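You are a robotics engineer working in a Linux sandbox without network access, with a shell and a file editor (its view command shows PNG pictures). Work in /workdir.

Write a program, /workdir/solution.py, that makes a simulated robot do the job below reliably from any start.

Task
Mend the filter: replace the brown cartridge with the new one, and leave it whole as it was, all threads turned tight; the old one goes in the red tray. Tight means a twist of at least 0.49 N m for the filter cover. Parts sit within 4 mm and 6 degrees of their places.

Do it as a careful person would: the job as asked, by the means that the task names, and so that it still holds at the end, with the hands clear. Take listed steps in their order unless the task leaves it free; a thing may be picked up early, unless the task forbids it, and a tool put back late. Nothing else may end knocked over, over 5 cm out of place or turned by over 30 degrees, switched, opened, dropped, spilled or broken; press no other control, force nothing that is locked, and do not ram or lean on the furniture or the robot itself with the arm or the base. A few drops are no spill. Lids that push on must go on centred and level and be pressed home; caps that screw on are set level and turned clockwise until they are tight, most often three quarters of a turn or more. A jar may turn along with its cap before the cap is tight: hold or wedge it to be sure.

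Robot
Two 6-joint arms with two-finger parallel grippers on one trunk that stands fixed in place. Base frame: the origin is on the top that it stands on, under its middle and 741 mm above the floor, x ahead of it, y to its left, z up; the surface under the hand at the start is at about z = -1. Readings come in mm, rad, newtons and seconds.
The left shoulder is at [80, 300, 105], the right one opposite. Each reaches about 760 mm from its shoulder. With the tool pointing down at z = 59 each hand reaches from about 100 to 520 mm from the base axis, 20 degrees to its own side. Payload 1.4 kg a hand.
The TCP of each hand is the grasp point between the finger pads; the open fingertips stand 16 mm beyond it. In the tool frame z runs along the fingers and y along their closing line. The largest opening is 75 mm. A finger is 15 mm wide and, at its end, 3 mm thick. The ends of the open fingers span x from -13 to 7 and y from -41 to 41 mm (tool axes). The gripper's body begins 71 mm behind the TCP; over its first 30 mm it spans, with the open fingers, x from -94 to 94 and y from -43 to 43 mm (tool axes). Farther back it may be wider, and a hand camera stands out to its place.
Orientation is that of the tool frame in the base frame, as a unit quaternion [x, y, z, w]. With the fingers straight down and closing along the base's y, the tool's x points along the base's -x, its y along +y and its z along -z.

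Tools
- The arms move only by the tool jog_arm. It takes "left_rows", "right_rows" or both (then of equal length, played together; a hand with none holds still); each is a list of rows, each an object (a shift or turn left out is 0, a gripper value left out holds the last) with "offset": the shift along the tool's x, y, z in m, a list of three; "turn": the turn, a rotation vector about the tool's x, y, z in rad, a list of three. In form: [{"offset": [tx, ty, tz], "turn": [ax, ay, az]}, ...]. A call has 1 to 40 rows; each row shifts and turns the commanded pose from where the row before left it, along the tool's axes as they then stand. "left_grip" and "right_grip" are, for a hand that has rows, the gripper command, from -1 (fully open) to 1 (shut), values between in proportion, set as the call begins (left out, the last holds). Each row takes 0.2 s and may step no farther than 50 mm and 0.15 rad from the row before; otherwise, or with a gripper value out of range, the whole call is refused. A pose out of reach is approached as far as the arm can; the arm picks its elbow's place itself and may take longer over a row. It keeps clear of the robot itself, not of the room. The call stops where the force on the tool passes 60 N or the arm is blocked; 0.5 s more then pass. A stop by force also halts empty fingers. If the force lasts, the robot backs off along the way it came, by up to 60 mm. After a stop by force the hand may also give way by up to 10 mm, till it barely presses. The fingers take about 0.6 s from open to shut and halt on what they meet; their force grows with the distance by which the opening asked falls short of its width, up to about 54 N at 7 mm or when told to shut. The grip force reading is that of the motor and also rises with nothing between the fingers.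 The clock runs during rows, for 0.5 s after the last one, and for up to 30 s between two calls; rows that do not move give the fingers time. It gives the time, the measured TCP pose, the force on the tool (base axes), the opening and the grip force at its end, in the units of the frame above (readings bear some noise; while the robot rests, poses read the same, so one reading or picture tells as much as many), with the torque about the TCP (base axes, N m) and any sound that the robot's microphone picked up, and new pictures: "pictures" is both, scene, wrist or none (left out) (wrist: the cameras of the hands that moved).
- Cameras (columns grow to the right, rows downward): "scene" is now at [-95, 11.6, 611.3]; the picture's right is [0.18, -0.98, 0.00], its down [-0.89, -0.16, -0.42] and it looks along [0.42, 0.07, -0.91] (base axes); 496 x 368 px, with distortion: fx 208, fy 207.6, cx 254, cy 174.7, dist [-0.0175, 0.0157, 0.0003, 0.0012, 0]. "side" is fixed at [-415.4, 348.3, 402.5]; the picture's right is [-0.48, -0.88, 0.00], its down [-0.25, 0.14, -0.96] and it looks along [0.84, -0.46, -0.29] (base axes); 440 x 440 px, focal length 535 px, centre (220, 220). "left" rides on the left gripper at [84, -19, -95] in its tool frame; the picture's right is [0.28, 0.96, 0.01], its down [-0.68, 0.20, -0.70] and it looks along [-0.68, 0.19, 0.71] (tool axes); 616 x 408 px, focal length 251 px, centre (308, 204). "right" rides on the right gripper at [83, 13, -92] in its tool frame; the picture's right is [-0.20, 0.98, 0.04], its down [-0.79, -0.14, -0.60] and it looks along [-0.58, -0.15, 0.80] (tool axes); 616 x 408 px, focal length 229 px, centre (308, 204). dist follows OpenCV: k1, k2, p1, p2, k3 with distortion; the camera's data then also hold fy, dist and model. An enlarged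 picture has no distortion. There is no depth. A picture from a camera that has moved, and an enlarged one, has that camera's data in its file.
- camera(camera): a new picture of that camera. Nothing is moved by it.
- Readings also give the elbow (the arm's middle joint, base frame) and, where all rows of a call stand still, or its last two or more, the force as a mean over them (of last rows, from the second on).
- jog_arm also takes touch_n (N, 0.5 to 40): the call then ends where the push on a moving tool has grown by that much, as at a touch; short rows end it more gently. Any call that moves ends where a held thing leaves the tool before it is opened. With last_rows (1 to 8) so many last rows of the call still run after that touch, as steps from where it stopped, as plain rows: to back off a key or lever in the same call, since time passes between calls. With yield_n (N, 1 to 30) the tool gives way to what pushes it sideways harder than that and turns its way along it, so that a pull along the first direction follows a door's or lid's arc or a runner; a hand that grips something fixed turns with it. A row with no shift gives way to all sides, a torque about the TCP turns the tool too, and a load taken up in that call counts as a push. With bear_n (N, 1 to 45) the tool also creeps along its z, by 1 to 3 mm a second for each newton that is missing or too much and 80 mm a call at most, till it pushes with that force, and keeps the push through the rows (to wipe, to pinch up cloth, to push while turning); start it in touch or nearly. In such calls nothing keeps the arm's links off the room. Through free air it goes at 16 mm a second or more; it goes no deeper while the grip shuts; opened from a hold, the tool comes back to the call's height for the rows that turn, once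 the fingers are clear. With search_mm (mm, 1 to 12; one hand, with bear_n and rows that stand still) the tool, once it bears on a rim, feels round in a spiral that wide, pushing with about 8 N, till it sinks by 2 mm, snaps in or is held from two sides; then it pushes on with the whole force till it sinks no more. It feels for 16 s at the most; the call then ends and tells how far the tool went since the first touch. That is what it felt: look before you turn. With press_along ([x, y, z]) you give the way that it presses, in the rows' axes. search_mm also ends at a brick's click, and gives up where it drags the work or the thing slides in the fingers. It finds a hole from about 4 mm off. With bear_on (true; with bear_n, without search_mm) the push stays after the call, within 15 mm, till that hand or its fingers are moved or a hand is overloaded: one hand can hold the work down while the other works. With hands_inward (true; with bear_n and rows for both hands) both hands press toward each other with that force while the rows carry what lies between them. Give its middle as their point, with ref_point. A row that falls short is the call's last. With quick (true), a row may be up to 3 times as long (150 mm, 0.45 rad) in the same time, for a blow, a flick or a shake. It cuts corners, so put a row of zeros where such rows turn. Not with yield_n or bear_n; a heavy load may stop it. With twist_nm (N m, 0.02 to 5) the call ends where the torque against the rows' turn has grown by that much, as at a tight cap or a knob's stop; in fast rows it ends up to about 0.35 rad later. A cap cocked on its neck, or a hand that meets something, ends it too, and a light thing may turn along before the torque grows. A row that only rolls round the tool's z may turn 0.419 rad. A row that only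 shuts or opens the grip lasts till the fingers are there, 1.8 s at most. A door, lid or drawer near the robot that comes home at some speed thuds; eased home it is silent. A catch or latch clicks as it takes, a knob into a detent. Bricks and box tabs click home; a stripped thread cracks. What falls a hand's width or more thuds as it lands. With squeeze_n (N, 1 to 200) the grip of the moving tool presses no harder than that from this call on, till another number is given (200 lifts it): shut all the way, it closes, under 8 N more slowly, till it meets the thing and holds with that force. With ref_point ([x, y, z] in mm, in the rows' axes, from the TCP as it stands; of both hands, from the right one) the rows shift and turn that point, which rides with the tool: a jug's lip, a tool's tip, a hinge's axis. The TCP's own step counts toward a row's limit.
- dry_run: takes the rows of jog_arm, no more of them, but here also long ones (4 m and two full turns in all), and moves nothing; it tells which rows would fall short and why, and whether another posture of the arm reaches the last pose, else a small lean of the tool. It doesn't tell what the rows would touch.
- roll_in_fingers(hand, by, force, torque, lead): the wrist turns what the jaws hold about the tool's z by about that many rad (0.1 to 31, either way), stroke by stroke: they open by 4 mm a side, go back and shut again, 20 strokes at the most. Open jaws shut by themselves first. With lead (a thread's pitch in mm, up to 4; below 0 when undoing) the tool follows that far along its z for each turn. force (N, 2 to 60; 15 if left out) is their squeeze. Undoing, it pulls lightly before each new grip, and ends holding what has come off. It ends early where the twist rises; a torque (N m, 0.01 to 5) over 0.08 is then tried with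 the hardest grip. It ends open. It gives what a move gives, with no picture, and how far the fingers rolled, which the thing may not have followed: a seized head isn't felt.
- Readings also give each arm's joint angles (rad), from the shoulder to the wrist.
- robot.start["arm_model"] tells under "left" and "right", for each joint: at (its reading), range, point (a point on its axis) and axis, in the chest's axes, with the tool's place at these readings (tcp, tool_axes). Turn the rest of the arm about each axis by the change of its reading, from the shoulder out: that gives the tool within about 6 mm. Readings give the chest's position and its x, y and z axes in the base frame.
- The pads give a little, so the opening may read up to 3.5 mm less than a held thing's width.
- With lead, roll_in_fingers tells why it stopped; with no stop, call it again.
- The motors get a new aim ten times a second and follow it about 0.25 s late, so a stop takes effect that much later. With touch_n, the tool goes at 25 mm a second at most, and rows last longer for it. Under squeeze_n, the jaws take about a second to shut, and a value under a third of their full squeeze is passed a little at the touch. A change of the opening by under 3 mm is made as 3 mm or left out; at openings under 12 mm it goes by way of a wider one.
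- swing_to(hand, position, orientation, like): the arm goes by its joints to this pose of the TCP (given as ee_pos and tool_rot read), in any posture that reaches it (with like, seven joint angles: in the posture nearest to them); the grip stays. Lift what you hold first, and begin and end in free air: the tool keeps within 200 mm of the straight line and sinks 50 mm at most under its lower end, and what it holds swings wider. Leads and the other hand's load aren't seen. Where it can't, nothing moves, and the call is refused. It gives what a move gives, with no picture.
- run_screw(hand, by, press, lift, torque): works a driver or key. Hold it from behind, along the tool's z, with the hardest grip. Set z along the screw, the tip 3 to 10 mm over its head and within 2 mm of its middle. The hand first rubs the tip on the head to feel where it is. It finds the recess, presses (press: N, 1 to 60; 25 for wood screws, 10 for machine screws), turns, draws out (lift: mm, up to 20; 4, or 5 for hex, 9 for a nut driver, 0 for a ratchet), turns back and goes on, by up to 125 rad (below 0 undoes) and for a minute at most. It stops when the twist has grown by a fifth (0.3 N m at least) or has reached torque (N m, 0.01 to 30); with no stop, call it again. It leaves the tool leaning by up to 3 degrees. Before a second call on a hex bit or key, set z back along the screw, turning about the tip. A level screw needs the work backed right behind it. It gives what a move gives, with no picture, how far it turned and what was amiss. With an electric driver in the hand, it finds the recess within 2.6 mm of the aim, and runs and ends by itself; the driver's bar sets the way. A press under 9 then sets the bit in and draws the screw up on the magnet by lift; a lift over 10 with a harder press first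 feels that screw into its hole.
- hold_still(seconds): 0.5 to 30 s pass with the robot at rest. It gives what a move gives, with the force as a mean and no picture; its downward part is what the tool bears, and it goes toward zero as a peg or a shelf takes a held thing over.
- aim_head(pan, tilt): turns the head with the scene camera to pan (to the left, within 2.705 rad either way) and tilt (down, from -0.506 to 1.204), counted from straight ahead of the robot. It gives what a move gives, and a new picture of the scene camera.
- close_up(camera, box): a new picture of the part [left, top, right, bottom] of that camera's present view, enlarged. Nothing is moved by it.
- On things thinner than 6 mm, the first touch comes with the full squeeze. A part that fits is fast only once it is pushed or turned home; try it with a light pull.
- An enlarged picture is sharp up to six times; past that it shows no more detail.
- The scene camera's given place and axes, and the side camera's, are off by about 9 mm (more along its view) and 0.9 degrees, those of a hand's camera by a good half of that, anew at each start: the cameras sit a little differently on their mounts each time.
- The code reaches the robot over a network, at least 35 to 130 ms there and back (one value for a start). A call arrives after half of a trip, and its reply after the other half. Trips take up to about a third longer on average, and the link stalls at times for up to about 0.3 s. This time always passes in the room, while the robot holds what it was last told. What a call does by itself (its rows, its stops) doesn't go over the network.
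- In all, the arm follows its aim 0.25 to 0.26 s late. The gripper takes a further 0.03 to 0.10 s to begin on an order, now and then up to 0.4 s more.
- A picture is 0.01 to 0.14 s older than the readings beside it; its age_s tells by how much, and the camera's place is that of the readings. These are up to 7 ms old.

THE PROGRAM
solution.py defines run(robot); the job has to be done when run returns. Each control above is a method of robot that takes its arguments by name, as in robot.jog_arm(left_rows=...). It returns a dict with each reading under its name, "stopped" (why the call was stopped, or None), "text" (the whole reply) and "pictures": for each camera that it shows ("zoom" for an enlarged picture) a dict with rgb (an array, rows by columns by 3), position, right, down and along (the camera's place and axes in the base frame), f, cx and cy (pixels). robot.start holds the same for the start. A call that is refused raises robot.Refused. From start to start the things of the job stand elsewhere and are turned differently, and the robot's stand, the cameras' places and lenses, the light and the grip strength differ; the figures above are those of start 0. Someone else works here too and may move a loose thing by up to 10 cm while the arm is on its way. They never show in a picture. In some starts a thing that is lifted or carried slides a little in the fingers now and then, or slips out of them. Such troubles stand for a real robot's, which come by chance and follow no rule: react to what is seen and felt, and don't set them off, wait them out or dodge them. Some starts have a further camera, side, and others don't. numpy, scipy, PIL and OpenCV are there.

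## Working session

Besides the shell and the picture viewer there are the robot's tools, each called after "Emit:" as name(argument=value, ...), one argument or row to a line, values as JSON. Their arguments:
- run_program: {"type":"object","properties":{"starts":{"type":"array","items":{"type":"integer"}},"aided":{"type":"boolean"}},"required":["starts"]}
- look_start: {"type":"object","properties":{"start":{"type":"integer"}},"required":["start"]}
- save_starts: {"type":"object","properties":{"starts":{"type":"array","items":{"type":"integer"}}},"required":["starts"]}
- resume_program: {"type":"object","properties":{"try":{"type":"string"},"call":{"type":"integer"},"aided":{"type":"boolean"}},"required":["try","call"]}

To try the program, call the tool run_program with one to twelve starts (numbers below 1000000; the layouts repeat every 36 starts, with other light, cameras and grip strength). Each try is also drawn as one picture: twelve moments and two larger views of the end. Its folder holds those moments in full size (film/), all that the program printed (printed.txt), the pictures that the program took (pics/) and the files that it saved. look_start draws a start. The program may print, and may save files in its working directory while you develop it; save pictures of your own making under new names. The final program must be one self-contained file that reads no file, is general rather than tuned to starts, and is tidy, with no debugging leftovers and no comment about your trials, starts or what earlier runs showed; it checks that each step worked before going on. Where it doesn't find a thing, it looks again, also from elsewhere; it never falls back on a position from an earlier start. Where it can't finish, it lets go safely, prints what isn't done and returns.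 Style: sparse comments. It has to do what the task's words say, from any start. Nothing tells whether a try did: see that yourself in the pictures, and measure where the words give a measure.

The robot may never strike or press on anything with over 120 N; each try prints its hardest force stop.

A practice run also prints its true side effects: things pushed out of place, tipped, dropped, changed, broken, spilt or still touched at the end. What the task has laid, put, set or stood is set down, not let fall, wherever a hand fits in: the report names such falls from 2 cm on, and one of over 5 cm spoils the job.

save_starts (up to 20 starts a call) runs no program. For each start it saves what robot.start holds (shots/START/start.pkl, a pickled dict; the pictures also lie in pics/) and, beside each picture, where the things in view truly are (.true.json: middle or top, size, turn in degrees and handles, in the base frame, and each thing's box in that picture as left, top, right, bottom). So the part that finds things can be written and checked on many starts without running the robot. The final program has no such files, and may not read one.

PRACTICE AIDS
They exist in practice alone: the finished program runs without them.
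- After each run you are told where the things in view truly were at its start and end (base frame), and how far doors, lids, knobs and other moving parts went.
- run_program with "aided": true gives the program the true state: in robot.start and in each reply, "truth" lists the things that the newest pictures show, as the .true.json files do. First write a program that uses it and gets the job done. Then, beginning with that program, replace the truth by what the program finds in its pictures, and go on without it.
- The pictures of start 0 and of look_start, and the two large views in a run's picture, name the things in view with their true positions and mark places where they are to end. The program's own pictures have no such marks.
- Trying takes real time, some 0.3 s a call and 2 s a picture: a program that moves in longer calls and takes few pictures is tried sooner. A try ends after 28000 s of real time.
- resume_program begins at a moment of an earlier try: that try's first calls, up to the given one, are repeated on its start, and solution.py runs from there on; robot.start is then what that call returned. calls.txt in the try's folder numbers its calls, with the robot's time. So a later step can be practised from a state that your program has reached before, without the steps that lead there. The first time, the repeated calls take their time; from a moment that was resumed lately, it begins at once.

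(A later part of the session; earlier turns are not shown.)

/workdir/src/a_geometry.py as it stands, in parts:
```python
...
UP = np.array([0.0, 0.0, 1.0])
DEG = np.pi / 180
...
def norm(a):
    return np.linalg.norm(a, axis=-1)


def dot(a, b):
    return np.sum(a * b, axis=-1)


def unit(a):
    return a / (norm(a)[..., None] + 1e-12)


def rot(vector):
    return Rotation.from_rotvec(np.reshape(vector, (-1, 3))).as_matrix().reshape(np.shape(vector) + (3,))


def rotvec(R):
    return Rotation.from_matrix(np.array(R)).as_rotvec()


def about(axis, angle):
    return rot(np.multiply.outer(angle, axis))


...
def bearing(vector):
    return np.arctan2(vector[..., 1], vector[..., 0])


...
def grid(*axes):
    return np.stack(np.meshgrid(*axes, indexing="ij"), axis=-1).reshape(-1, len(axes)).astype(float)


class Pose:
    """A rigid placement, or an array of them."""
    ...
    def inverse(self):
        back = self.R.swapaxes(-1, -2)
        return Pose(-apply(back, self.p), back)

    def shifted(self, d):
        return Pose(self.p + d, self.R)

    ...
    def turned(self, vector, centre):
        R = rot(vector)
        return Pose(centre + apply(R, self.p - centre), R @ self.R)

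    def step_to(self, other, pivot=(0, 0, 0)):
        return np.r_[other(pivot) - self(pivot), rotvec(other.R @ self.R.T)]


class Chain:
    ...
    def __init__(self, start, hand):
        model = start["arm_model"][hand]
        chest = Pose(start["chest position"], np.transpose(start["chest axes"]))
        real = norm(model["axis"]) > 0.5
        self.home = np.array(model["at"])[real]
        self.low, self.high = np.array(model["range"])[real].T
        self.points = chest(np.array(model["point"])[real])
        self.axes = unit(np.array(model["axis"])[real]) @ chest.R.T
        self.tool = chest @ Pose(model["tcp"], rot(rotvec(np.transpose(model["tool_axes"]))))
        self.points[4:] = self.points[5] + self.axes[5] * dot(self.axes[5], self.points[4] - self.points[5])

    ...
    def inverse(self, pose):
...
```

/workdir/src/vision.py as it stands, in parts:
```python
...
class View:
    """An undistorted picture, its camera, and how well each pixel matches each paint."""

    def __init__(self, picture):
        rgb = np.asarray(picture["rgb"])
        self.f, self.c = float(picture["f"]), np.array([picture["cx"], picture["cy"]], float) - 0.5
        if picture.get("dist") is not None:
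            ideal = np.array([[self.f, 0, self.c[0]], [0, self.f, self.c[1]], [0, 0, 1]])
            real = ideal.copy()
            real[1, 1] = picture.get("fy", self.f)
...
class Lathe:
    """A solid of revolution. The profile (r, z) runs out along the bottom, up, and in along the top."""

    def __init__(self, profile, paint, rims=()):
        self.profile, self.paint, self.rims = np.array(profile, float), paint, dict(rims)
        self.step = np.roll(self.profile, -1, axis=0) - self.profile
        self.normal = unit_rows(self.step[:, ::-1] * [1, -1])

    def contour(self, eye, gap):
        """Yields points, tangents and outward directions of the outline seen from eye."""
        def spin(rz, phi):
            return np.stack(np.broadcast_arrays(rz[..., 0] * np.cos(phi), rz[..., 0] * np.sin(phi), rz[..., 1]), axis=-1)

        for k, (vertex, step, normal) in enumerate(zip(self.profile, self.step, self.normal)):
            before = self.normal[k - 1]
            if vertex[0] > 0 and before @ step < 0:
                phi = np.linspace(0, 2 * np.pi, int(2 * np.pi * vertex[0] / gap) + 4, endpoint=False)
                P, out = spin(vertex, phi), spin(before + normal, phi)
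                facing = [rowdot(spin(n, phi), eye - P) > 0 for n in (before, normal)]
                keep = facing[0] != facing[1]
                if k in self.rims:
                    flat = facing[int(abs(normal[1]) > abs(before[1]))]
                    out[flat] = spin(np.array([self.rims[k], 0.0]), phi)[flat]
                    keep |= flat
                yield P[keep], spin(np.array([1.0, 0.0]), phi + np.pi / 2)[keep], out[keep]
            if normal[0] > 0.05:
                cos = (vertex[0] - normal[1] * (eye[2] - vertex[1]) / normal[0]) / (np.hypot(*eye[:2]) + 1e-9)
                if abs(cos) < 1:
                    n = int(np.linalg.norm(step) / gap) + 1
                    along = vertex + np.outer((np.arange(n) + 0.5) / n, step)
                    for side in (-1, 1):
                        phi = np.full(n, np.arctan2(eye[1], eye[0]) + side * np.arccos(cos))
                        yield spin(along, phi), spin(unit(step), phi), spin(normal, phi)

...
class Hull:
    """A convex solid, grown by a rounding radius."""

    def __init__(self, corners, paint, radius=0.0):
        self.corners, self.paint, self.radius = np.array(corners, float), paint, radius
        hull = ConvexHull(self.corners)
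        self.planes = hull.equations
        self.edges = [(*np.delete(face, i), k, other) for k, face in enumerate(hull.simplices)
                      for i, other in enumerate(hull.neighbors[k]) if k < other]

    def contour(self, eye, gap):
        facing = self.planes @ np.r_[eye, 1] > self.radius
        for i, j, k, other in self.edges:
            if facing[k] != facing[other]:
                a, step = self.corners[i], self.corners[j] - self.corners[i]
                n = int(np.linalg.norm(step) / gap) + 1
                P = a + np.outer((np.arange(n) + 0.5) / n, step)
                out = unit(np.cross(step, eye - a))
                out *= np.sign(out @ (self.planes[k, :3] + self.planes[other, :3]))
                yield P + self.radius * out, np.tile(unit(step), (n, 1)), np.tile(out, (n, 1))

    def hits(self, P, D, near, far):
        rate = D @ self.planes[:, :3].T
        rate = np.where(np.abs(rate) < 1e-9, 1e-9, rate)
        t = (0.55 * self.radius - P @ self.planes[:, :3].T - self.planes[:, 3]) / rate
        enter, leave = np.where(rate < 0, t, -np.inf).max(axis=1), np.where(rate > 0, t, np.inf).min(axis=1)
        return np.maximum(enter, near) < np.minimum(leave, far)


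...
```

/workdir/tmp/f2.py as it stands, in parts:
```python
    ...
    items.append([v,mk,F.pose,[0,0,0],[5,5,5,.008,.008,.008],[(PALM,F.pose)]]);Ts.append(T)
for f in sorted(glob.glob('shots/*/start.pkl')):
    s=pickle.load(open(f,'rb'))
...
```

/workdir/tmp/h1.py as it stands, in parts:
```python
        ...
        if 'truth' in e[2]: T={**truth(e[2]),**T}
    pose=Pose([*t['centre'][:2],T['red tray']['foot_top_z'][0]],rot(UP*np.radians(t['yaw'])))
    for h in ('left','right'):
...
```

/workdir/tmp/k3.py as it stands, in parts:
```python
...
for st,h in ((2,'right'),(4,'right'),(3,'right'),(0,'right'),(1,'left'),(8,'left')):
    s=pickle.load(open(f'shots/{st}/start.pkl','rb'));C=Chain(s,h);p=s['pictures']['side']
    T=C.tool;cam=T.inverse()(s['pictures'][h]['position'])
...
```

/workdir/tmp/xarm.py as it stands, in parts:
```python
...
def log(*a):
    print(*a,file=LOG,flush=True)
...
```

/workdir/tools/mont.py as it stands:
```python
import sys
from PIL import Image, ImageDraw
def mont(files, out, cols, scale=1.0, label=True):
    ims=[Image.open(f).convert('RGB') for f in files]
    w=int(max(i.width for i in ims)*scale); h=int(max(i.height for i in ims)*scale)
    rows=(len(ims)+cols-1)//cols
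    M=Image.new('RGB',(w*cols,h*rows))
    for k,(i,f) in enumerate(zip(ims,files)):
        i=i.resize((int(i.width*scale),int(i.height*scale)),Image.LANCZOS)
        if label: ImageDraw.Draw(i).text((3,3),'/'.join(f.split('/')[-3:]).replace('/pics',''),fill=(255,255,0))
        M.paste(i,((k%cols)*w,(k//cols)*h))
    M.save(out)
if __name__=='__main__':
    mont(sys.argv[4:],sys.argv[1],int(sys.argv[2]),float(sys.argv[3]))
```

View /workdir/tmp/a.png

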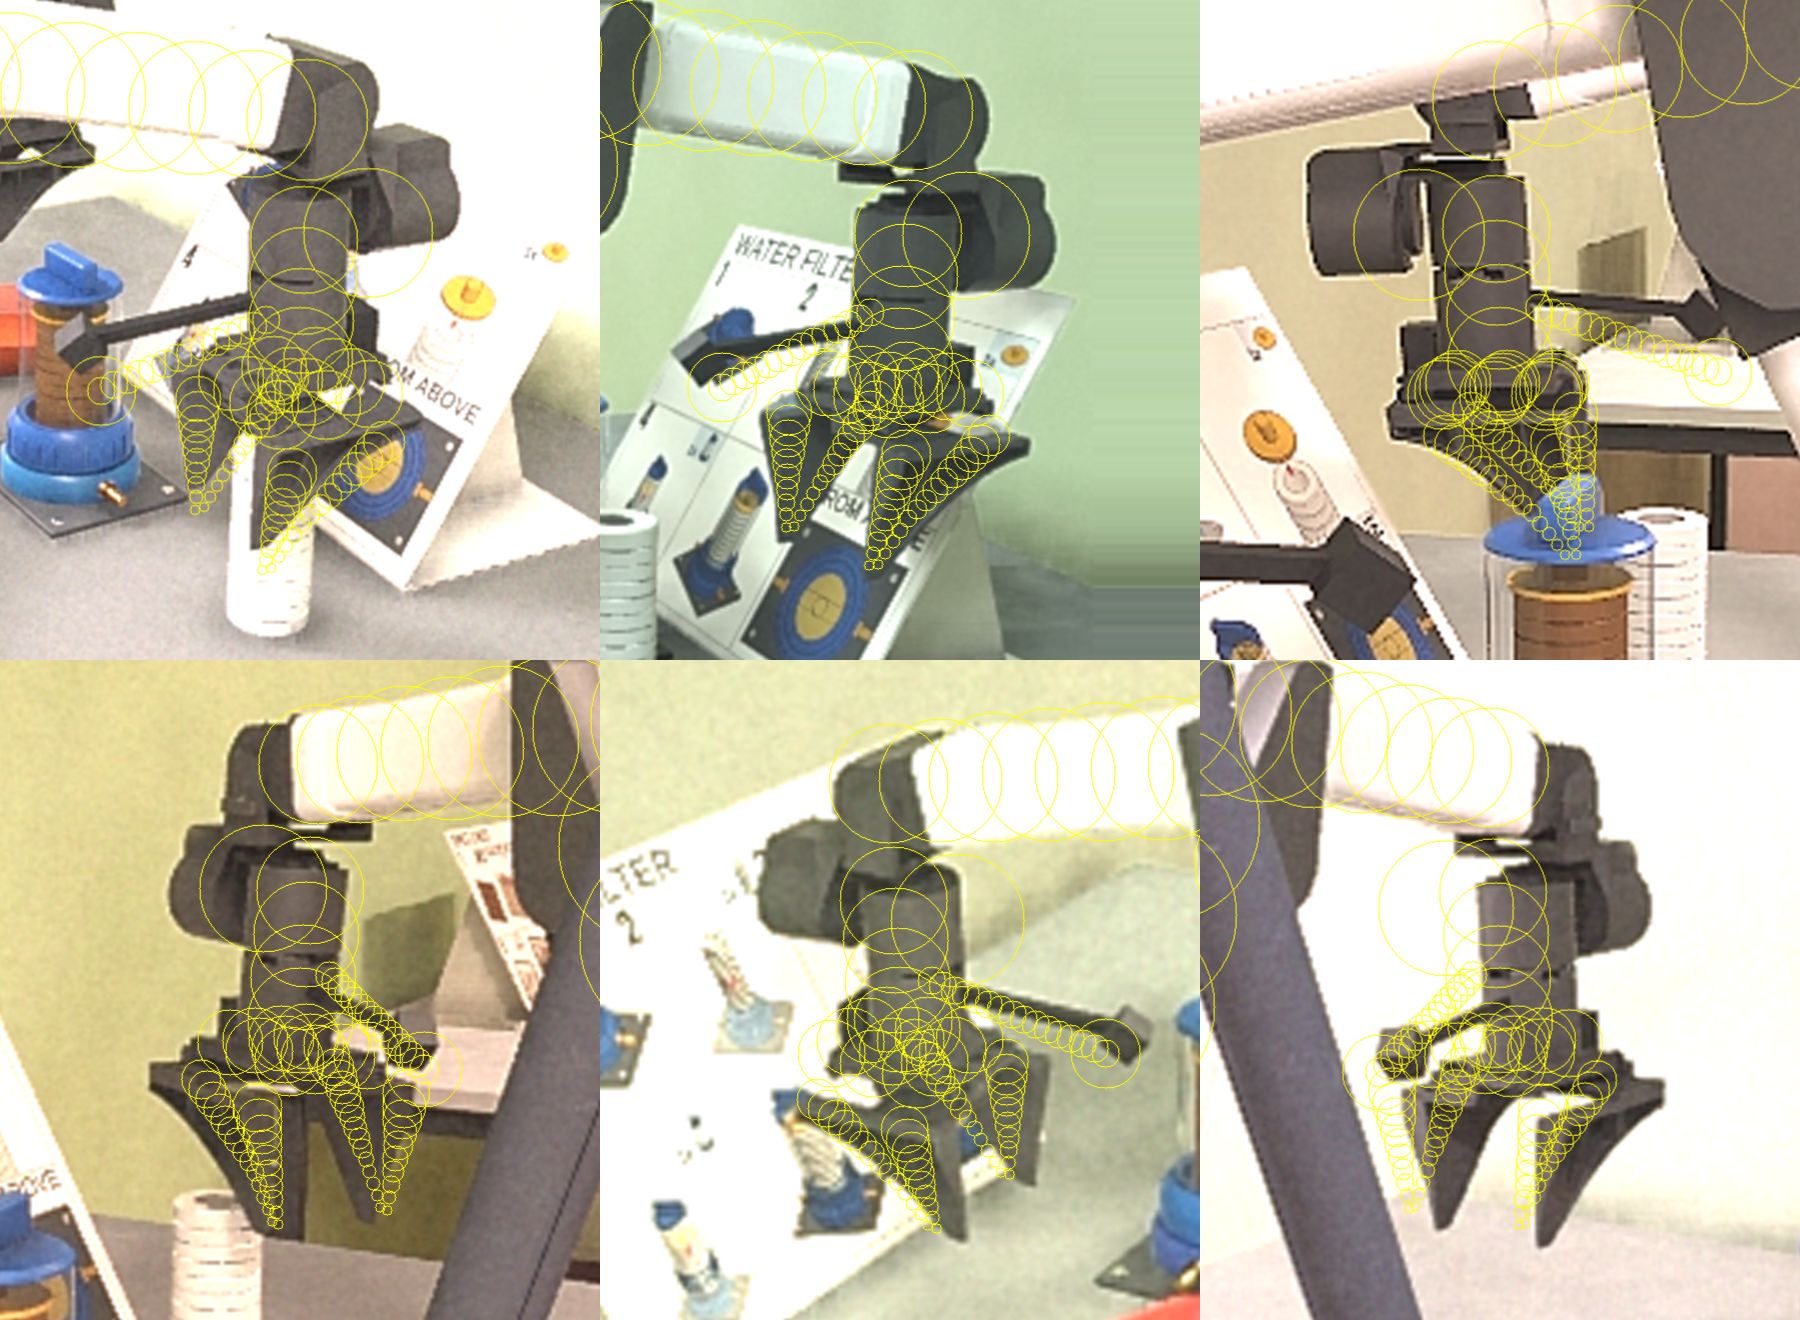

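```bash
cd /workdir && python3 tools/mont.py tmp/a.png 5 0.8 shots/{0,1,2,3,4,5,6,7,8,9,10,11,12,13,15,16,17,18,19}/pics/000_scene.png
```

```text
(no output)
```

View /workdir/tmp/a.png

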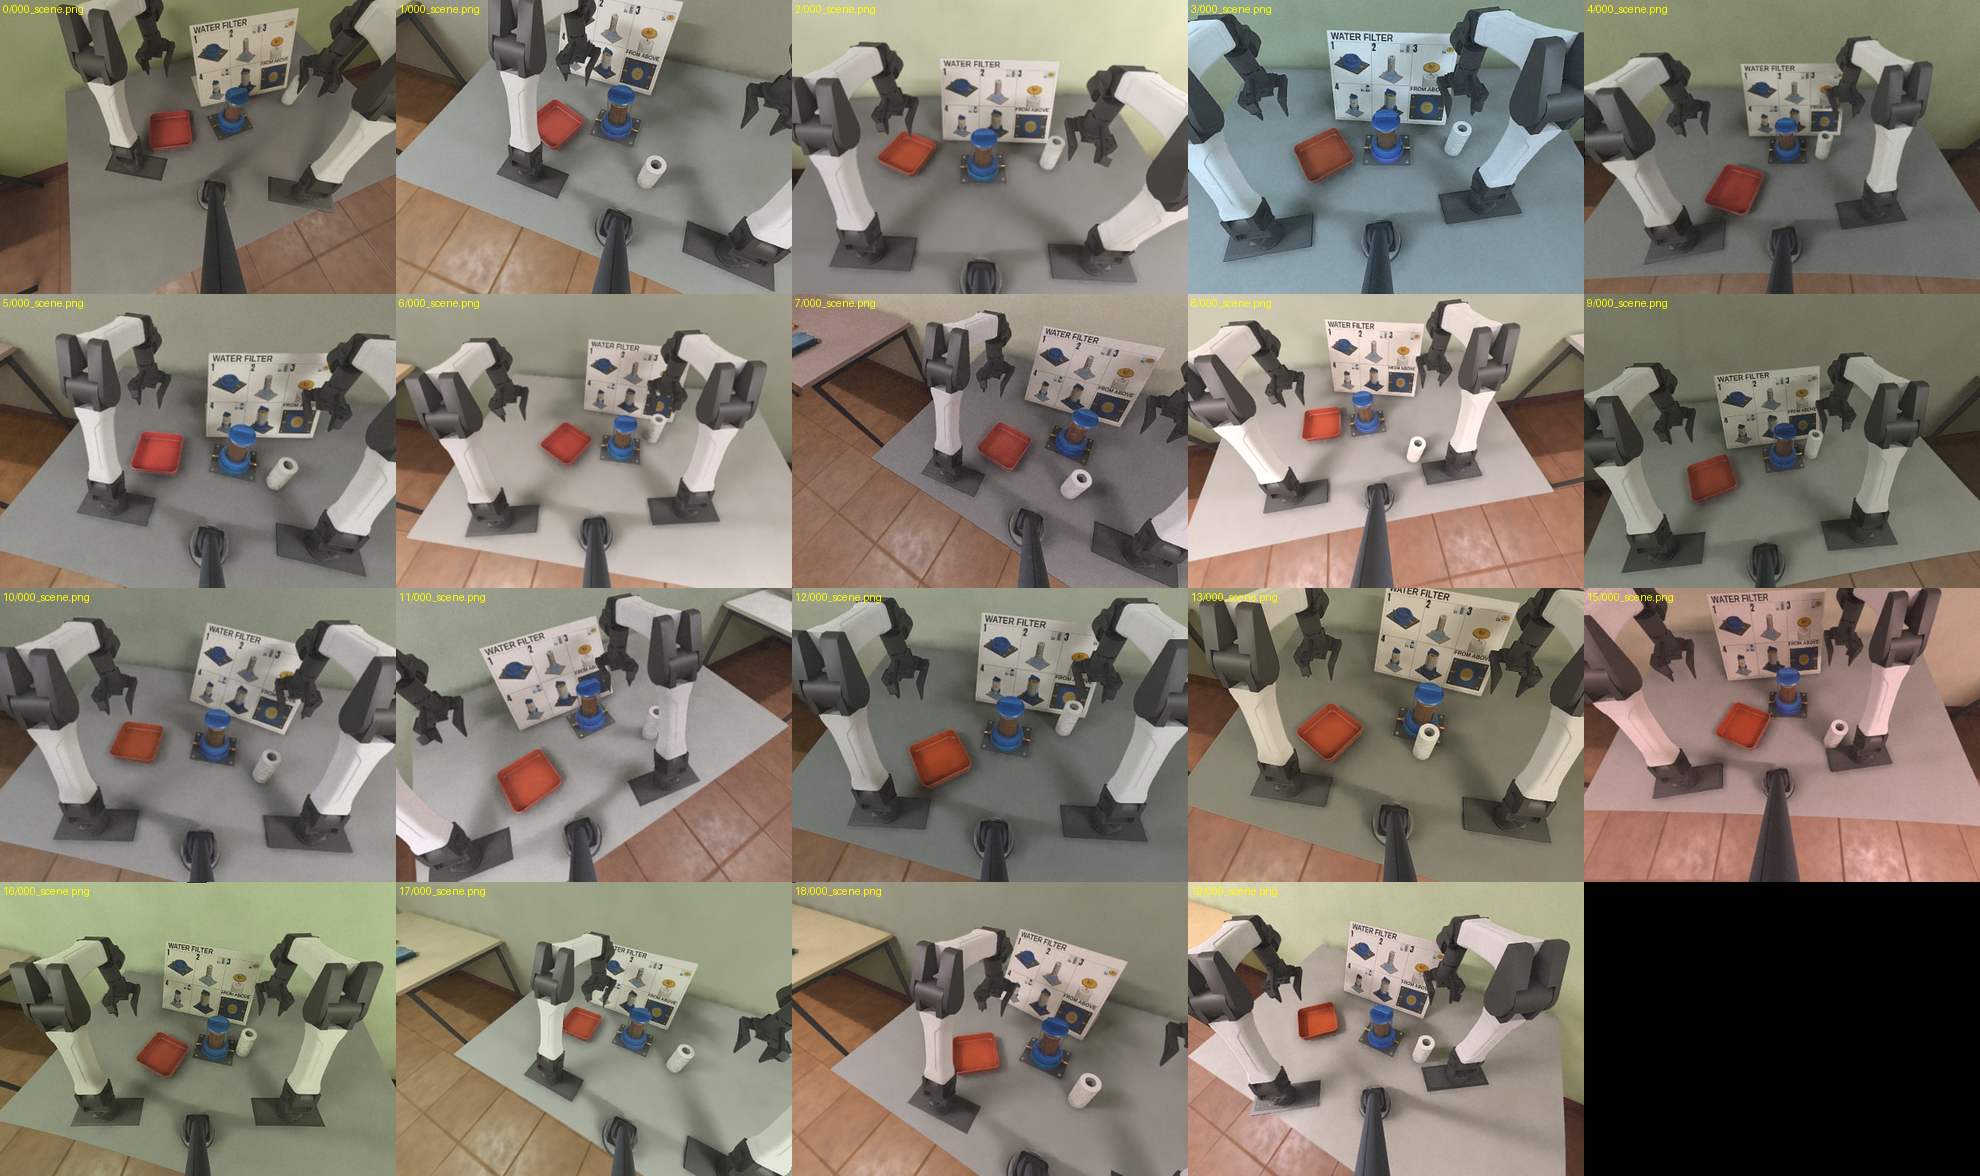

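```bash
cd /workdir
git init -q . 2>/dev/null; mv src/kin.py src/vision.py src/parts.py old/ ; cat tools/geom.py
cat > src/b_vision.py <<'EOF'
# ---------------------------------------------------------------- matching solids to pictures

def squash(x):
    return 0.5 + 0.5 * np.tanh(x)


def camera_pose(picture):
    return Pose(picture["position"], rot(rotvec(np.column_stack([picture[k] for k in ("right", "down", "along")]))))


class View:
    """An undistorted picture, its camera, and how well each pixel matches each paint."""

    def __init__(self, name, picture, grey=None):
        rgb = np.asarray(picture["rgb"])
        self.name, self.size = name, np.array(rgb.shape[1::-1])
        self.pose = self.told = camera_pose(picture)
        self.f, self.centre = float(picture["f"]), np.array([picture["cx"], picture["cy"]], float) - 0.5
        if picture.get("dist") is not None:
            ideal = np.array([[self.f, 0, self.centre[0]], [0, self.f, self.centre[1]], [0, 0, 1]])
            real = ideal.copy()
            real[1, 1] = picture.get("fy", self.f)
            maps = cv2.initUndistortRectifyMap(real, np.array(picture["dist"], float), None, ideal, rgb.shape[1::-1], cv2.CV_32FC1)
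            rgb = cv2.remap(rgb, *maps, cv2.INTER_LINEAR, borderMode=cv2.BORDER_REPLICATE)
        self.rgb = cv2.GaussianBlur(rgb.astype(np.float32), (0, 0), 0.7) + 4
        self.robot_depth = np.full(rgb.shape[:2], 5000, np.float32)
        self.fingers = []
        self.grey = self.table_colour() if grey is None else grey
        self.maps = self.classify()

    def table_colour(self):
        uv = self.project(grid(range(20, 480, 8), range(-480, 480, 8), [0]))
        colours = self.sample(self.rgb, uv[self.inside(uv)])
        tint = colours.max(axis=1) / colours.min(axis=1)
        colours = colours[tint <= max(1.45, np.percentile(tint, 25))]
        return np.median(colours / colours.mean(axis=1, keepdims=True), axis=0) * np.median(colours)

    def classify(self):
        r, g, b = np.log(self.rgb / self.grey).transpose(2, 0, 1)
        light = np.log(self.rgb.mean(axis=2) / self.grey.mean())
        tint = squash((np.hypot(r - g, g - b) - 0.22) / 0.07)
        return {
            "light": light,
            "tint": tint,
            "blue": squash((b - r - 0.42) / 0.25),
            "yellow": squash((g - b - 0.45) / 0.2) * squash((g - b - 1.5 * (r - g)) / 0.2) * squash((r - g - 0.08) / 0.08),
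            "brown": squash((r - g - 0.2) / 0.1) * squash((2 * (r - g) - (g - b)) / 0.2) * squash((0.8 - (r - g)) / 0.15),
            "red": squash((r - g - 0.55) / 0.15),
            "white": (light - 0.6 * tint) / 0.25,
            "dark": (-light - 0.4 * tint) / 0.5,
        }

    def project(self, points):
        local = (points - self.pose.p) @ self.pose.R
        return self.centre + self.f * local[..., :2] / np.maximum(local[..., 2:], 1.0)

    def depth(self, points):
        return np.maximum((points - self.pose.p) @ self.pose.axis, 1.0)

    def scale(self, points):
        return self.f / self.depth(points)

    def inside(self, uv, border=3):
        return np.all((uv >= border) & (uv <= self.size - 1 - border), axis=-1)

    def shows(self, points):
        uv = self.project(points)
        return self.inside(uv) & (self.depth(points) < self.sample(self.robot_depth, uv))

    @staticmethod
    def sample(image, uv):
        if uv.size == 0:
            return np.zeros(uv.shape[:-1] + image.shape[2:], np.float32)
        places = uv.reshape(-1, uv.shape[-2], 2).astype(np.float32)
        return cv2.remap(image, places, None, cv2.INTER_LINEAR, borderMode=cv2.BORDER_REPLICATE).reshape(uv.shape[:-1] + image.shape[2:])

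    def mask(self, balls):
        depth = self.depth(balls[:, :3])
        for k in np.argsort(-depth)[:np.sum(depth > 60)]:
            centre = np.round(self.project(balls[k, :3])).astype(int).tolist()
            cv2.circle(self.robot_depth, centre, int(self.f * balls[k, 3] / depth[k]) + 1, depth[k], -1)


class Lathe:
    """A solid of revolution. The profile (r, z) runs out along the bottom, up, and in along the top.

    bore: the corners that show as the rim of a dark hole.
    """

    def __init__(self, profile, paint, bore=()):
        self.profile, self.paint, self.bore = np.array(profile, float), paint, bore
        self.step = np.roll(self.profile, -1, axis=0) - self.profile
        self.normal = unit(self.step[:, ::-1] * [1, -1])

    def raised(self, height):
        return Lathe(self.profile + [0, height], self.paint, self.bore)

    def contour(self, eye, gap):
        """Yields points, tangents and outward directions of the outline seen from eye."""
        def spin(rz, phi):
            return np.stack(np.broadcast_arrays(rz[..., 0] * np.cos(phi), rz[..., 0] * np.sin(phi), rz[..., 1]), axis=-1)

        radial = np.array([1.0, 0.0])
        for k, (corner, step, normal) in enumerate(zip(self.profile, self.step, self.normal)):
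            before = self.normal[k - 1]
            if corner[0] > 0 and before @ step < 0:
                phi = np.linspace(0, 2 * np.pi, int(2 * np.pi * corner[0] / gap) + 4, endpoint=False)
                points, out = spin(corner, phi), spin(before + normal, phi)
                facing = [dot(spin(n, phi), eye - points) > 0 for n in (before, normal)]
                keep = facing[0] != facing[1]
                if k in self.bore:
                    keep, out = facing[int(abs(normal[1]) > abs(before[1]))], spin(-radial, phi)
                yield points[keep], spin(radial, phi + np.pi / 2)[keep], out[keep]
            if normal[0] > 0.05:
                cos = (corner[0] - normal[1] * (eye[2] - corner[1]) / normal[0]) / (norm(eye[:2]) + 1e-9)
                if abs(cos) < 1:
                    n = int(norm(step) / gap) + 1
                    along = corner + np.outer((np.arange(n) + 0.5) / n, step)
                    for side in (-1, 1):
                        phi = np.full(n, bearing(eye) + side * np.arccos(cos))
                        yield spin(along, phi), spin(unit(step), phi), spin(normal, phi)

    def hits(self, points, rays, near, far):
        """Which rays meet the solid at a distance between near and far."""
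        (nr, nz), level = self.normal.T, dot(self.normal, self.profile)
        pz, dz = level - nz * points[:, 2:], -nz * rays[:, 2:]
        pp, pd, dd = (dot(a[:, :2], b[:, :2])[:, None] for a, b in ((points, points), (points, rays), (rays, rays)))
        a, b, c = nr ** 2 * dd - dz ** 2, nr ** 2 * pd - pz * dz, nr ** 2 * pp - pz ** 2
        a = np.where(np.abs(a) < 1e-12, 1e-12, a)
        square = np.where(np.abs(nr) < 1e-6, 0, b * b - a * c)
        met = np.zeros(len(points), bool)
        for sign in (-1, 1):
            t = (-b + sign * np.sqrt(np.maximum(square, 0))) / a
            radius = np.sqrt(np.maximum(pp + 2 * t * pd + t * t * dd, 0))
            rz = np.stack([radius, points[:, 2:] + t * rays[:, 2:]], axis=-1) - self.profile
            share = dot(rz, self.step) / dot(self.step, self.step)
            on = (square >= 0) & (share >= 0) & (share <= 1) & (np.abs(dot(rz, self.normal)) < 0.01)
            met |= np.any(on & (t > near) & (t < np.reshape(far, (-1, 1))), axis=1)
        return met


class Hull:
    """A convex solid, grown by a rounding radius."""

    def __init__(self, corners, paint, radius=0.0):
        self.corners, self.paint, self.radius = np.array(corners, float), paint, radius
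        hull = ConvexHull(self.corners)
        self.planes = hull.equations
        self.edges = np.array([(*np.delete(face, i), k, other) for k, face in enumerate(hull.simplices)
                               for i, other in enumerate(hull.neighbors[k]) if k < other])

    def raised(self, height):
        return Hull(self.corners + height * UP, self.paint, self.radius)

    def contour(self, eye, gap):
        facing = self.planes @ np.r_[eye, 1] > self.radius
        i, j, face, other = self.edges[facing[self.edges[:, 2]] != facing[self.edges[:, 3]]].T
        step = self.corners[j] - self.corners[i]
        out = unit(np.cross(step, eye - self.corners[i]))
        out *= np.sign(dot(out, self.planes[face, :3] + self.planes[other, :3]))[:, None]
        for corner, step, out in zip(self.corners[i], step, out):
            n = int(norm(step) / gap) + 1
            points = corner + np.outer((np.arange(n) + 0.5) / n, step) + self.radius * out
            yield points, np.tile(unit(step), (n, 1)), np.tile(out, (n, 1))

    def hits(self, points, rays, near, far):
        rate = rays @ self.planes[:, :3].T
        rate = np.where(np.abs(rate) < 1e-9, 1e-9, rate)
        t = (0.55 * self.radius - points @ self.planes[:, :3].T - self.planes[:, 3]) / rate
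        enter, leave = np.where(rate < 0, t, -np.inf).max(axis=1), np.where(rate > 0, t, np.inf).min(axis=1)
        return np.maximum(enter, near) < np.minimum(leave, far)


class Outline:
    """The outline of some solids at a pose in one view, less what they and other solids hide."""

    def __init__(self, view, solids, pose, others=(), gap=2.0):
        eye = pose.inverse()(view.pose.p)
        pieces = [(*piece, np.full(len(piece[0]), solid.paint)) for solid in solids for piece in solid.contour(eye, gap)]
        points, tangent, out, paint = map(np.concatenate, zip(*pieces))
        points, tangent, out = pose(points), tangent @ pose.R.T, out @ pose.R.T
        sight, far = unit(view.pose.p - points), norm(view.pose.p - points)
        seen, plain = np.ones(len(points), bool), np.zeros(len(points), bool)
        for group, at in [(solids, pose), *others, *view.fingers]:
            local, rays = at.inverse()(points + 0.05 * out), sight @ at.R
            for solid in group:
                seen &= ~solid.hits(local, rays, 0.7, far)
                alike = seen & (paint == solid.paint)
                plain[alike] |= solid.hits(local[alike], -rays[alike], 0.7, 400)
        seen &= ~(plain & (paint == "dark"))
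        uv = view.project(points)
        normal = unit(view.project(points + 0.1 * tangent) - uv)[:, ::-1] * [1, -1]
        normal *= np.sign(dot(normal, view.project(points + 0.1 * out) - uv))[:, None]
        self.view, self.points, self.uv, self.normal = view, points[seen], uv[seen], normal[seen]
        self.paint, self.plain = paint[seen], plain[seen]

    def contrast(self, uv, reach):
        """How much the picture on both sides of these spots looks like this outline (up to 1)."""
        maps, score = self.view.maps, np.zeros(uv.shape[:-1], np.float32)
        for paint in np.unique(self.paint):
            k = self.paint == paint
            sides = uv[..., k, :] - reach * self.normal[k], uv[..., k, :] + reach * self.normal[k]
            inner, outer = (View.sample(maps[paint], side) for side in sides)
            if paint == "dark":
                score[..., k] = np.tanh(inner - outer)
            elif paint == "white":
                step = np.tanh(inner - outer)
                score[..., k] = np.maximum(step, -0.5 * step) * squash(inner + 2.5)
            else:
                shade = np.subtract(*(View.sample(maps["light"], side) for side in sides))
                shade = 0.6 * np.minimum(inner, outer) * np.tanh(np.abs(shade) / 0.2)
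                score[..., k] = inner - outer + shade * np.where(self.plain[k], 1, 0.4)
        return score

    def scores(self, shifts, reach_mm):
        if len(self.points) < 10:
            return np.zeros(len(shifts))
        view, points = self.view, self.points + shifts[:, None]
        shown = view.shows(points)
        score = self.contrast(view.project(points), max(1.2, reach_mm * view.scale(self.points.mean(axis=0))))
        return (score * shown).sum(axis=1) / np.maximum(shown.sum(axis=1), 0.75 * len(self.points))

    def edges(self, reach):
        """The distance along each normal to the best edge within reach pixels, and its strength."""
        d = np.arange(-np.ceil(reach) - 0.5, np.ceil(reach) + 1, 0.5)
        line = self.uv + d[:, None, None] * self.normal
        side = self.normal[:, ::-1] * [1, -1]
        inner, outer = (sum(View.sample(self.view.rgb, line + a * self.normal + s * side) for s in (-1, 0, 1)) for a in (-0.7, 0.7))
        slope, match = norm(outer - inner), self.contrast(line[1:-1], 2)
        low, mid, high = slope[:-2], slope[1:-1], slope[2:]
        worth = (mid > low) * (mid >= high) * match * np.sqrt(mid) * np.exp(-0.7 * (d[1:-1, None] / reach) ** 2)
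        best = worth.argmax(axis=0), np.arange(len(self.points))
        low, mid, high = low[best], mid[best], high[best]
        offset = d[1:-1][best[0]] + 0.25 * np.clip((high - low) / (2 * mid - low - high + 1e-6), -1, 1)
        return offset, np.clip(match[best], 0, 1) * (worth[best] > 0)


class Fit:
    """The pose near a guess at which solids match the edges in some views.

    doubt: the standard deviations of the guess: level shift, height, tilt and turn, the last two about the pivot.
    quality is the share of the visible outline that lies on fitting edges, length is that part in mm.
    """

    def __init__(self, views, solids, guess, doubt, pivot, others=()):
        level, height, tilt, turn = np.maximum(doubt, 1e-4)
        spread = np.diag(np.square([level, level, height, tilt, tilt, turn]))
        spread[3:, 3:] += turn ** 2 * np.outer(guess.axis, guess.axis)
        prior = np.linalg.inv(spread)
        outlines = [Outline(view, solids, guess, others, 5.0) for view in views]
        self.pose = guess.shifted(self.best_shift(outlines, 3 * np.array([level, level, height])))
        self.quality, self.length, self.information = 0.0, 0.0, np.zeros((6, 6))
        reach_mm = 6.0
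        for _ in range(16):
            centre = self.pose(pivot)
            rows = [self.measure(Outline(view, solids, self.pose, others), centre, reach_mm) for view in views]
            slopes, offset, weight, agreed = map(np.concatenate, zip(*rows))
            self.quality, self.length = agreed.sum() / max(len(agreed), 30), 2.0 * agreed.sum()
            self.information = (slopes.T * weight) @ slopes
            step = np.linalg.solve(self.information + prior, slopes.T @ (weight * offset) - prior @ guess.step_to(self.pose, pivot))
            self.pose = self.pose.turned(step[3:], centre).shifted(step[:3])
            if norm(step[:3]) + 60 * norm(step[3:]) < 0.2 * reach_mm:
                if reach_mm < 1.5:
                    break
                reach_mm *= 0.6

    @staticmethod
    def best_shift(outlines, span):
        best, scale = np.zeros(3), span + 1
        for step in (7.0, 3.0):
            shifts = best + grid(*(np.arange(-(s // step), s // step + 1) * step for s in span))
            score = sum(outline.scores(shifts, 0.6 * step) for outline in outlines)
            best, span = shifts[np.argmax(score - 0.04 * norm(shifts / scale) ** 2)], np.minimum(span, 1.3 * step)
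        return best

    @staticmethod
    def measure(outline, centre, reach_mm):
        view, points = outline.view, outline.points
        reach = np.clip(reach_mm * view.scale(centre), 2, 20)
        offset, strength = outline.edges(reach)
        slope = np.stack([dot(view.project(points + 0.1 * e) - outline.uv, outline.normal) / 0.1 for e in np.eye(3)], axis=1)
        noise = max(0.6, 0.25 * reach)
        weight = np.minimum(strength / 0.5, 1) / (1 + (offset / noise) ** 2) ** 2 / 2.4 ** 2
        rows = np.hstack([slope, np.cross(points - centre, slope)]), offset, weight, (strength > 0.12) & (np.abs(offset) < 2 * noise)
        shown = view.shows(points)
        return [row[shown] for row in rows]


def best_spin(views, solids, pose, others=()):
    spun = pose @ Pose(R=about(UP, np.arange(0, 180, 7.5) * DEG))
    scores = [sum(Outline(view, solids, one, others, 3.0).scores(np.zeros((1, 3)), 2.5)[0] for view in views) for one in spun]
    return spun[int(np.argmax(scores))]


def candidates(view, solids, rests, centre, radius, count):
    """The poses, well apart, that best match among the rests shifted over the table round a centre."""
    shifts = grid(np.arange(-37.5, 40, 5), np.arange(-37.5, 40, 5), [0])
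    tiles = grid(range(-40, 700, 80), range(-560, 561, 80), [0])
    found = []
    for tile in tiles[norm((tiles - centre)[:, :2]) < radius + 40]:
        for rest in rests:
            scores = Outline(view, solids, rest.shifted(tile), gap=7.0).scores(shifts, 4)
            found.append((scores.max(), rest.shifted(tile + shifts[scores.argmax()])))
    best = []
    for score, pose in sorted(found, key=lambda entry: -entry[0]):
        if score > 0.1 and all(norm(pose.p - other.p) > 25 for other in best):
            best.append(pose)
            if len(best) == count:
                break
    return best


EOF
cat > tools/dev.py <<'EOF'
import pickle,glob,sys,json,time
for f in sorted(glob.glob('src/*.py')): exec(compile(open(f).read(),f,'exec'))
np.set_printoptions(precision=2,suppress=True,linewidth=220)
def load(d):
    s,REC=pickle.load(open(f'runs/{d}/rec.pkl','rb'));return s,REC
def shot(st):
    s=pickle.load(open(f'shots/{st}/start.pkl','rb'));T={}
    for f in glob.glob(f'shots/{st}/pics/*.true.json'):
        for t in json.load(open(f))['things']: T[t['name']]=t
    return s,T
SHOTS=sorted(int(p.split('/')[1]) for p in glob.glob('shots/*/start.pkl'))
def truth(r): return {t['name']:t for t in r['truth']}
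def tpose(t): return Pose([*t['centre'][:2],t['foot_top_z'][0]],about(UP,t['yaw']*DEG))
def draw(v,items,k=2,flip=False,gain=1.3):
    im=cv2.resize(np.clip(v.rgb*gain,0,255).astype(np.uint8),None,fx=k,fy=k,interpolation=cv2.INTER_CUBIC)
    for i,(solids,pose) in enumerate(items):
        o=Outline(v,solids,pose,[x for j,x in enumerate(items) if j!=i],max(2.0,4/k/v.scale(pose.p)))
        if not len(o.points): continue
        off,st=o.edges(3)
        for uv,a,b,sh in zip(o.uv,off,st,v.shows(o.points)):
            if sh: cv2.circle(im,tuple(np.round(((uv+0.5)*k-0.5)*16).astype(int)),14,(0,255,0) if abs(a)<1.2 and b>0.12 else (255,0,0),-1,cv2.LINE_AA,4)
    return im[::-1,::-1].copy() if flip else im
def save(ims,cols,name='tmp/a.png'):
    h=max(i.shape[0] for i in ims);w=max(i.shape[1] for i in ims);rows=(len(ims)+cols-1)//cols
    M=np.zeros((h*rows,w*cols,3),np.uint8)
    for k,i in enumerate(ims): M[k//cols*h:k//cols*h+i.shape[0],k%cols*w:k%cols*w+i.shape[1]]=i
    cv2.imwrite(name,M[:,:,::-1])
EOF
cat > src/c_parts.py <<'EOF'
def box(x, y, low, high):
    return grid([-x, x], [-y, y], [low, high])

def rounded_square(half, radius, z):
    phi = grid(range(4), np.linspace(0, 1, 4)) * np.pi / 2
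    corner, arc = phi[:, 0] + np.pi / 4, phi.sum(axis=1)
    return np.sqrt(2) * (half - radius) * about(UP, corner)[..., 0] + radius * about(UP, arc)[..., 0] + z * UP

def raised(solids, height):
    return [solid.raised(height) for solid in solids]

PLATE = [Hull(box(79, 61, 1, 5), "dark", 1)]
BASE = [Lathe([(0, 6), (56, 6), (56, 24), (52.3, 30), (42.6, 30), (42.6, 41.8), (41.2, 44.4), (34.4, 44.4), (34.4, 20), (0, 20)], "blue")]
COLLAR = [Lathe([(43, 0), (49.1, 0), (49.1, 18.5), (43, 30), (36, 30), (36, 21.5), (43, 13.5)], "blue")]
CAP = [Lathe([(0, 135), (41, 135), (41, 137), (38, 140), (0, 140)], "blue")]
HANDLE = [Hull(box(26.75, 5, 142, 158.8), "blue", 3)]
COVER = COLLAR + CAP + HANDLE
TUBE = [(14, 0), (27.5, 0), (27.5, 125), (14, 125)]
OLD = [Lathe(TUBE, "brown")]
NEW = [Lathe(TUBE, "white", bore=(0, 3))]
PLUG = [Lathe([(0, 0), (9, 0), (13, 10), (30, 10), (30, 13), (9, 13), (9, 27), (0, 27)], "yellow")]
PALM = [Hull(grid([-60, 9], [-70, 70], [-40, -34]), "none")]


def finger_solids(width):
    levels = [(-5.5, 6.1, 2.8, 16), (-27.5, 7, 7.15, -11.7), (-45, 8, 16.3, -36)]
    solids = []
    for side in (-1, 1):
        rings = [[(x, side * (width / 2 + y), z) for x, y in ((a, 0), (b, 0), (b, t), (a, t / 2))] for a, b, t, z in levels]
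        solids += [Hull(rings[0] + rings[1], "dark"), Hull(rings[1] + rings[2], "dark")]
    return solids
EOF
cat > tmp/v1.py <<'EOF'
exec(open('tools/dev.py').read())
from scipy.optimize import minimize
S=PLATE+BASE+raised(COVER,30.5)+raised(OLD,20)+raised(PLUG,135)
V=[]
for st in SHOTS:
    s,T=shot(st)
    for cam in ('scene','side'):
        if cam not in s['pictures']: continue
        v=View(cam,s['pictures'][cam]);P=tpose(T['filter cover']);P.p[2]=T['leaflet']['foot_top_z'][0]
        t=time.time();F=Fit([v],S,P,[10,10,.01,.01],[0,0,90])
        if F.quality<0.7: continue
        d=P([0,0,90])-F.pose([0,0,90]);a=unit(P.p-v.pose.p);d-=a*(a@d)*0.7
        v.pose=v.pose.shifted(d);V.append((v,T))
print(len(V))
def leaf(x): return [Hull([(a,y+d,z) for a in (-x[0],x[0]) for y,z in ((x[1],0),(x[2],x[3])) for d in (0,3)],'white')]
def tray(x): return [Hull(np.vstack([rounded_square(x[0],x[1],0),rounded_square(x[2],x[3],x[4])]),'red')]
out={}
for mk,name,x0 in ((leaf,'leaflet',[210,-96,45,265]),(tray,'red tray',[76,16,80,20,35])):
    x=np.array(x0,float)
    for reach in (10,4,2):
        f=lambda x:-np.mean([Outline(v,mk(x),tpose(T[name]),gap=6).scores(np.zeros((1,3)),reach)[0] for v,T in V])
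        r=minimize(f,x,method='Nelder-Mead',options=dict(initial_simplex=np.vstack([x,x+reach*np.eye(len(x))]),xatol=0.3,maxfev=150));x=r.x;print(name,x,r.fun)
    out[name]=mk(x)
save([draw(v,[(out[n],tpose(T[n])) for n in out],1.3) for v,T in V[:6]],3)
EOF
time python3 tmp/v1.py
```

```text
from scipy.spatial import cKDTree
def refine_geom(G,items,keys,iters=4,reaches=(2.5,1.5,1,0.8,0.8,0.8)):
    """items: [view, G->solids, pose, pivot, spread]"""
    G=dict(G)
    for it in range(iters):
        H=np.eye(len(keys))*0.3;g=np.zeros(len(keys));Q=[]
        for item in items:
            v,mk,pose,piv,spread=item[:5]; others=item[5] if len(item)>5 else ()
            S=mk(G);F=Fit([v],S,pose,spread,piv,others);item[2]=pose=F.pose;Q.append(F.quality)
            o=Outline(v,S,pose,others,2.0);J,off,w,_=Fit.measure(o,pose(piv),reaches[it])
            A=np.zeros((len(off),len(keys)))
            for j,k in enumerate(keys):
                S2=mk({**G,k:G[k]+0.01});eye=pose.inverse()(v.eye)
                P2=pose(np.concatenate([p[0] for s in S2 for p in s.contour(eye,2.0)]))
                d,i=cKDTree(P2).query(o.P)
                A[:,j]=np.where(d<0.05,rowdot(v.project(P2[i])-o.uv,o.normal)/0.01,0)
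            Hp=np.linalg.inv((J.T*w)@J+np.diag(1/np.maximum(np.array(spread),1e-5)**2));B=(A.T*w)@J
            H+=(A.T*w)@A-B@Hp@B.T;g+=A.T@(w*off)-B@Hp@(J.T@(w*off))
        d=np.linalg.solve(H,g)*1.3
        for k,x in zip(keys,d): G[k]=round(float(G[k]+x),2)
        print(it,'q',np.mean(Q).round(3),np.min(Q).round(2),'step',np.abs(d).max().round(2))
    print(G);print({k:round(float(x),2) for k,x in zip(keys,np.sqrt(np.diag(np.linalg.inv(H))))})
    return G
28
leaflet [212.96 -93.08  45.26 274.32] -0.6362440487599433
leaflet [211.4  -92.93  50.88 267.57] -0.5841144774738335
leaflet [211.57 -92.49  51.45 267.07] -0.5567658751646097
red tray [65.8  30.59 79.71 19.56 32.51] -0.823513842425866
red tray [68.16 29.44 78.04 20.49 33.27] -0.642070069731145
red tray [68.11 29.15 78.04 19.76 33.64] -0.5725307185517633
real	0m24.562s
user	0m24.284s
sys	0m0.538s
```

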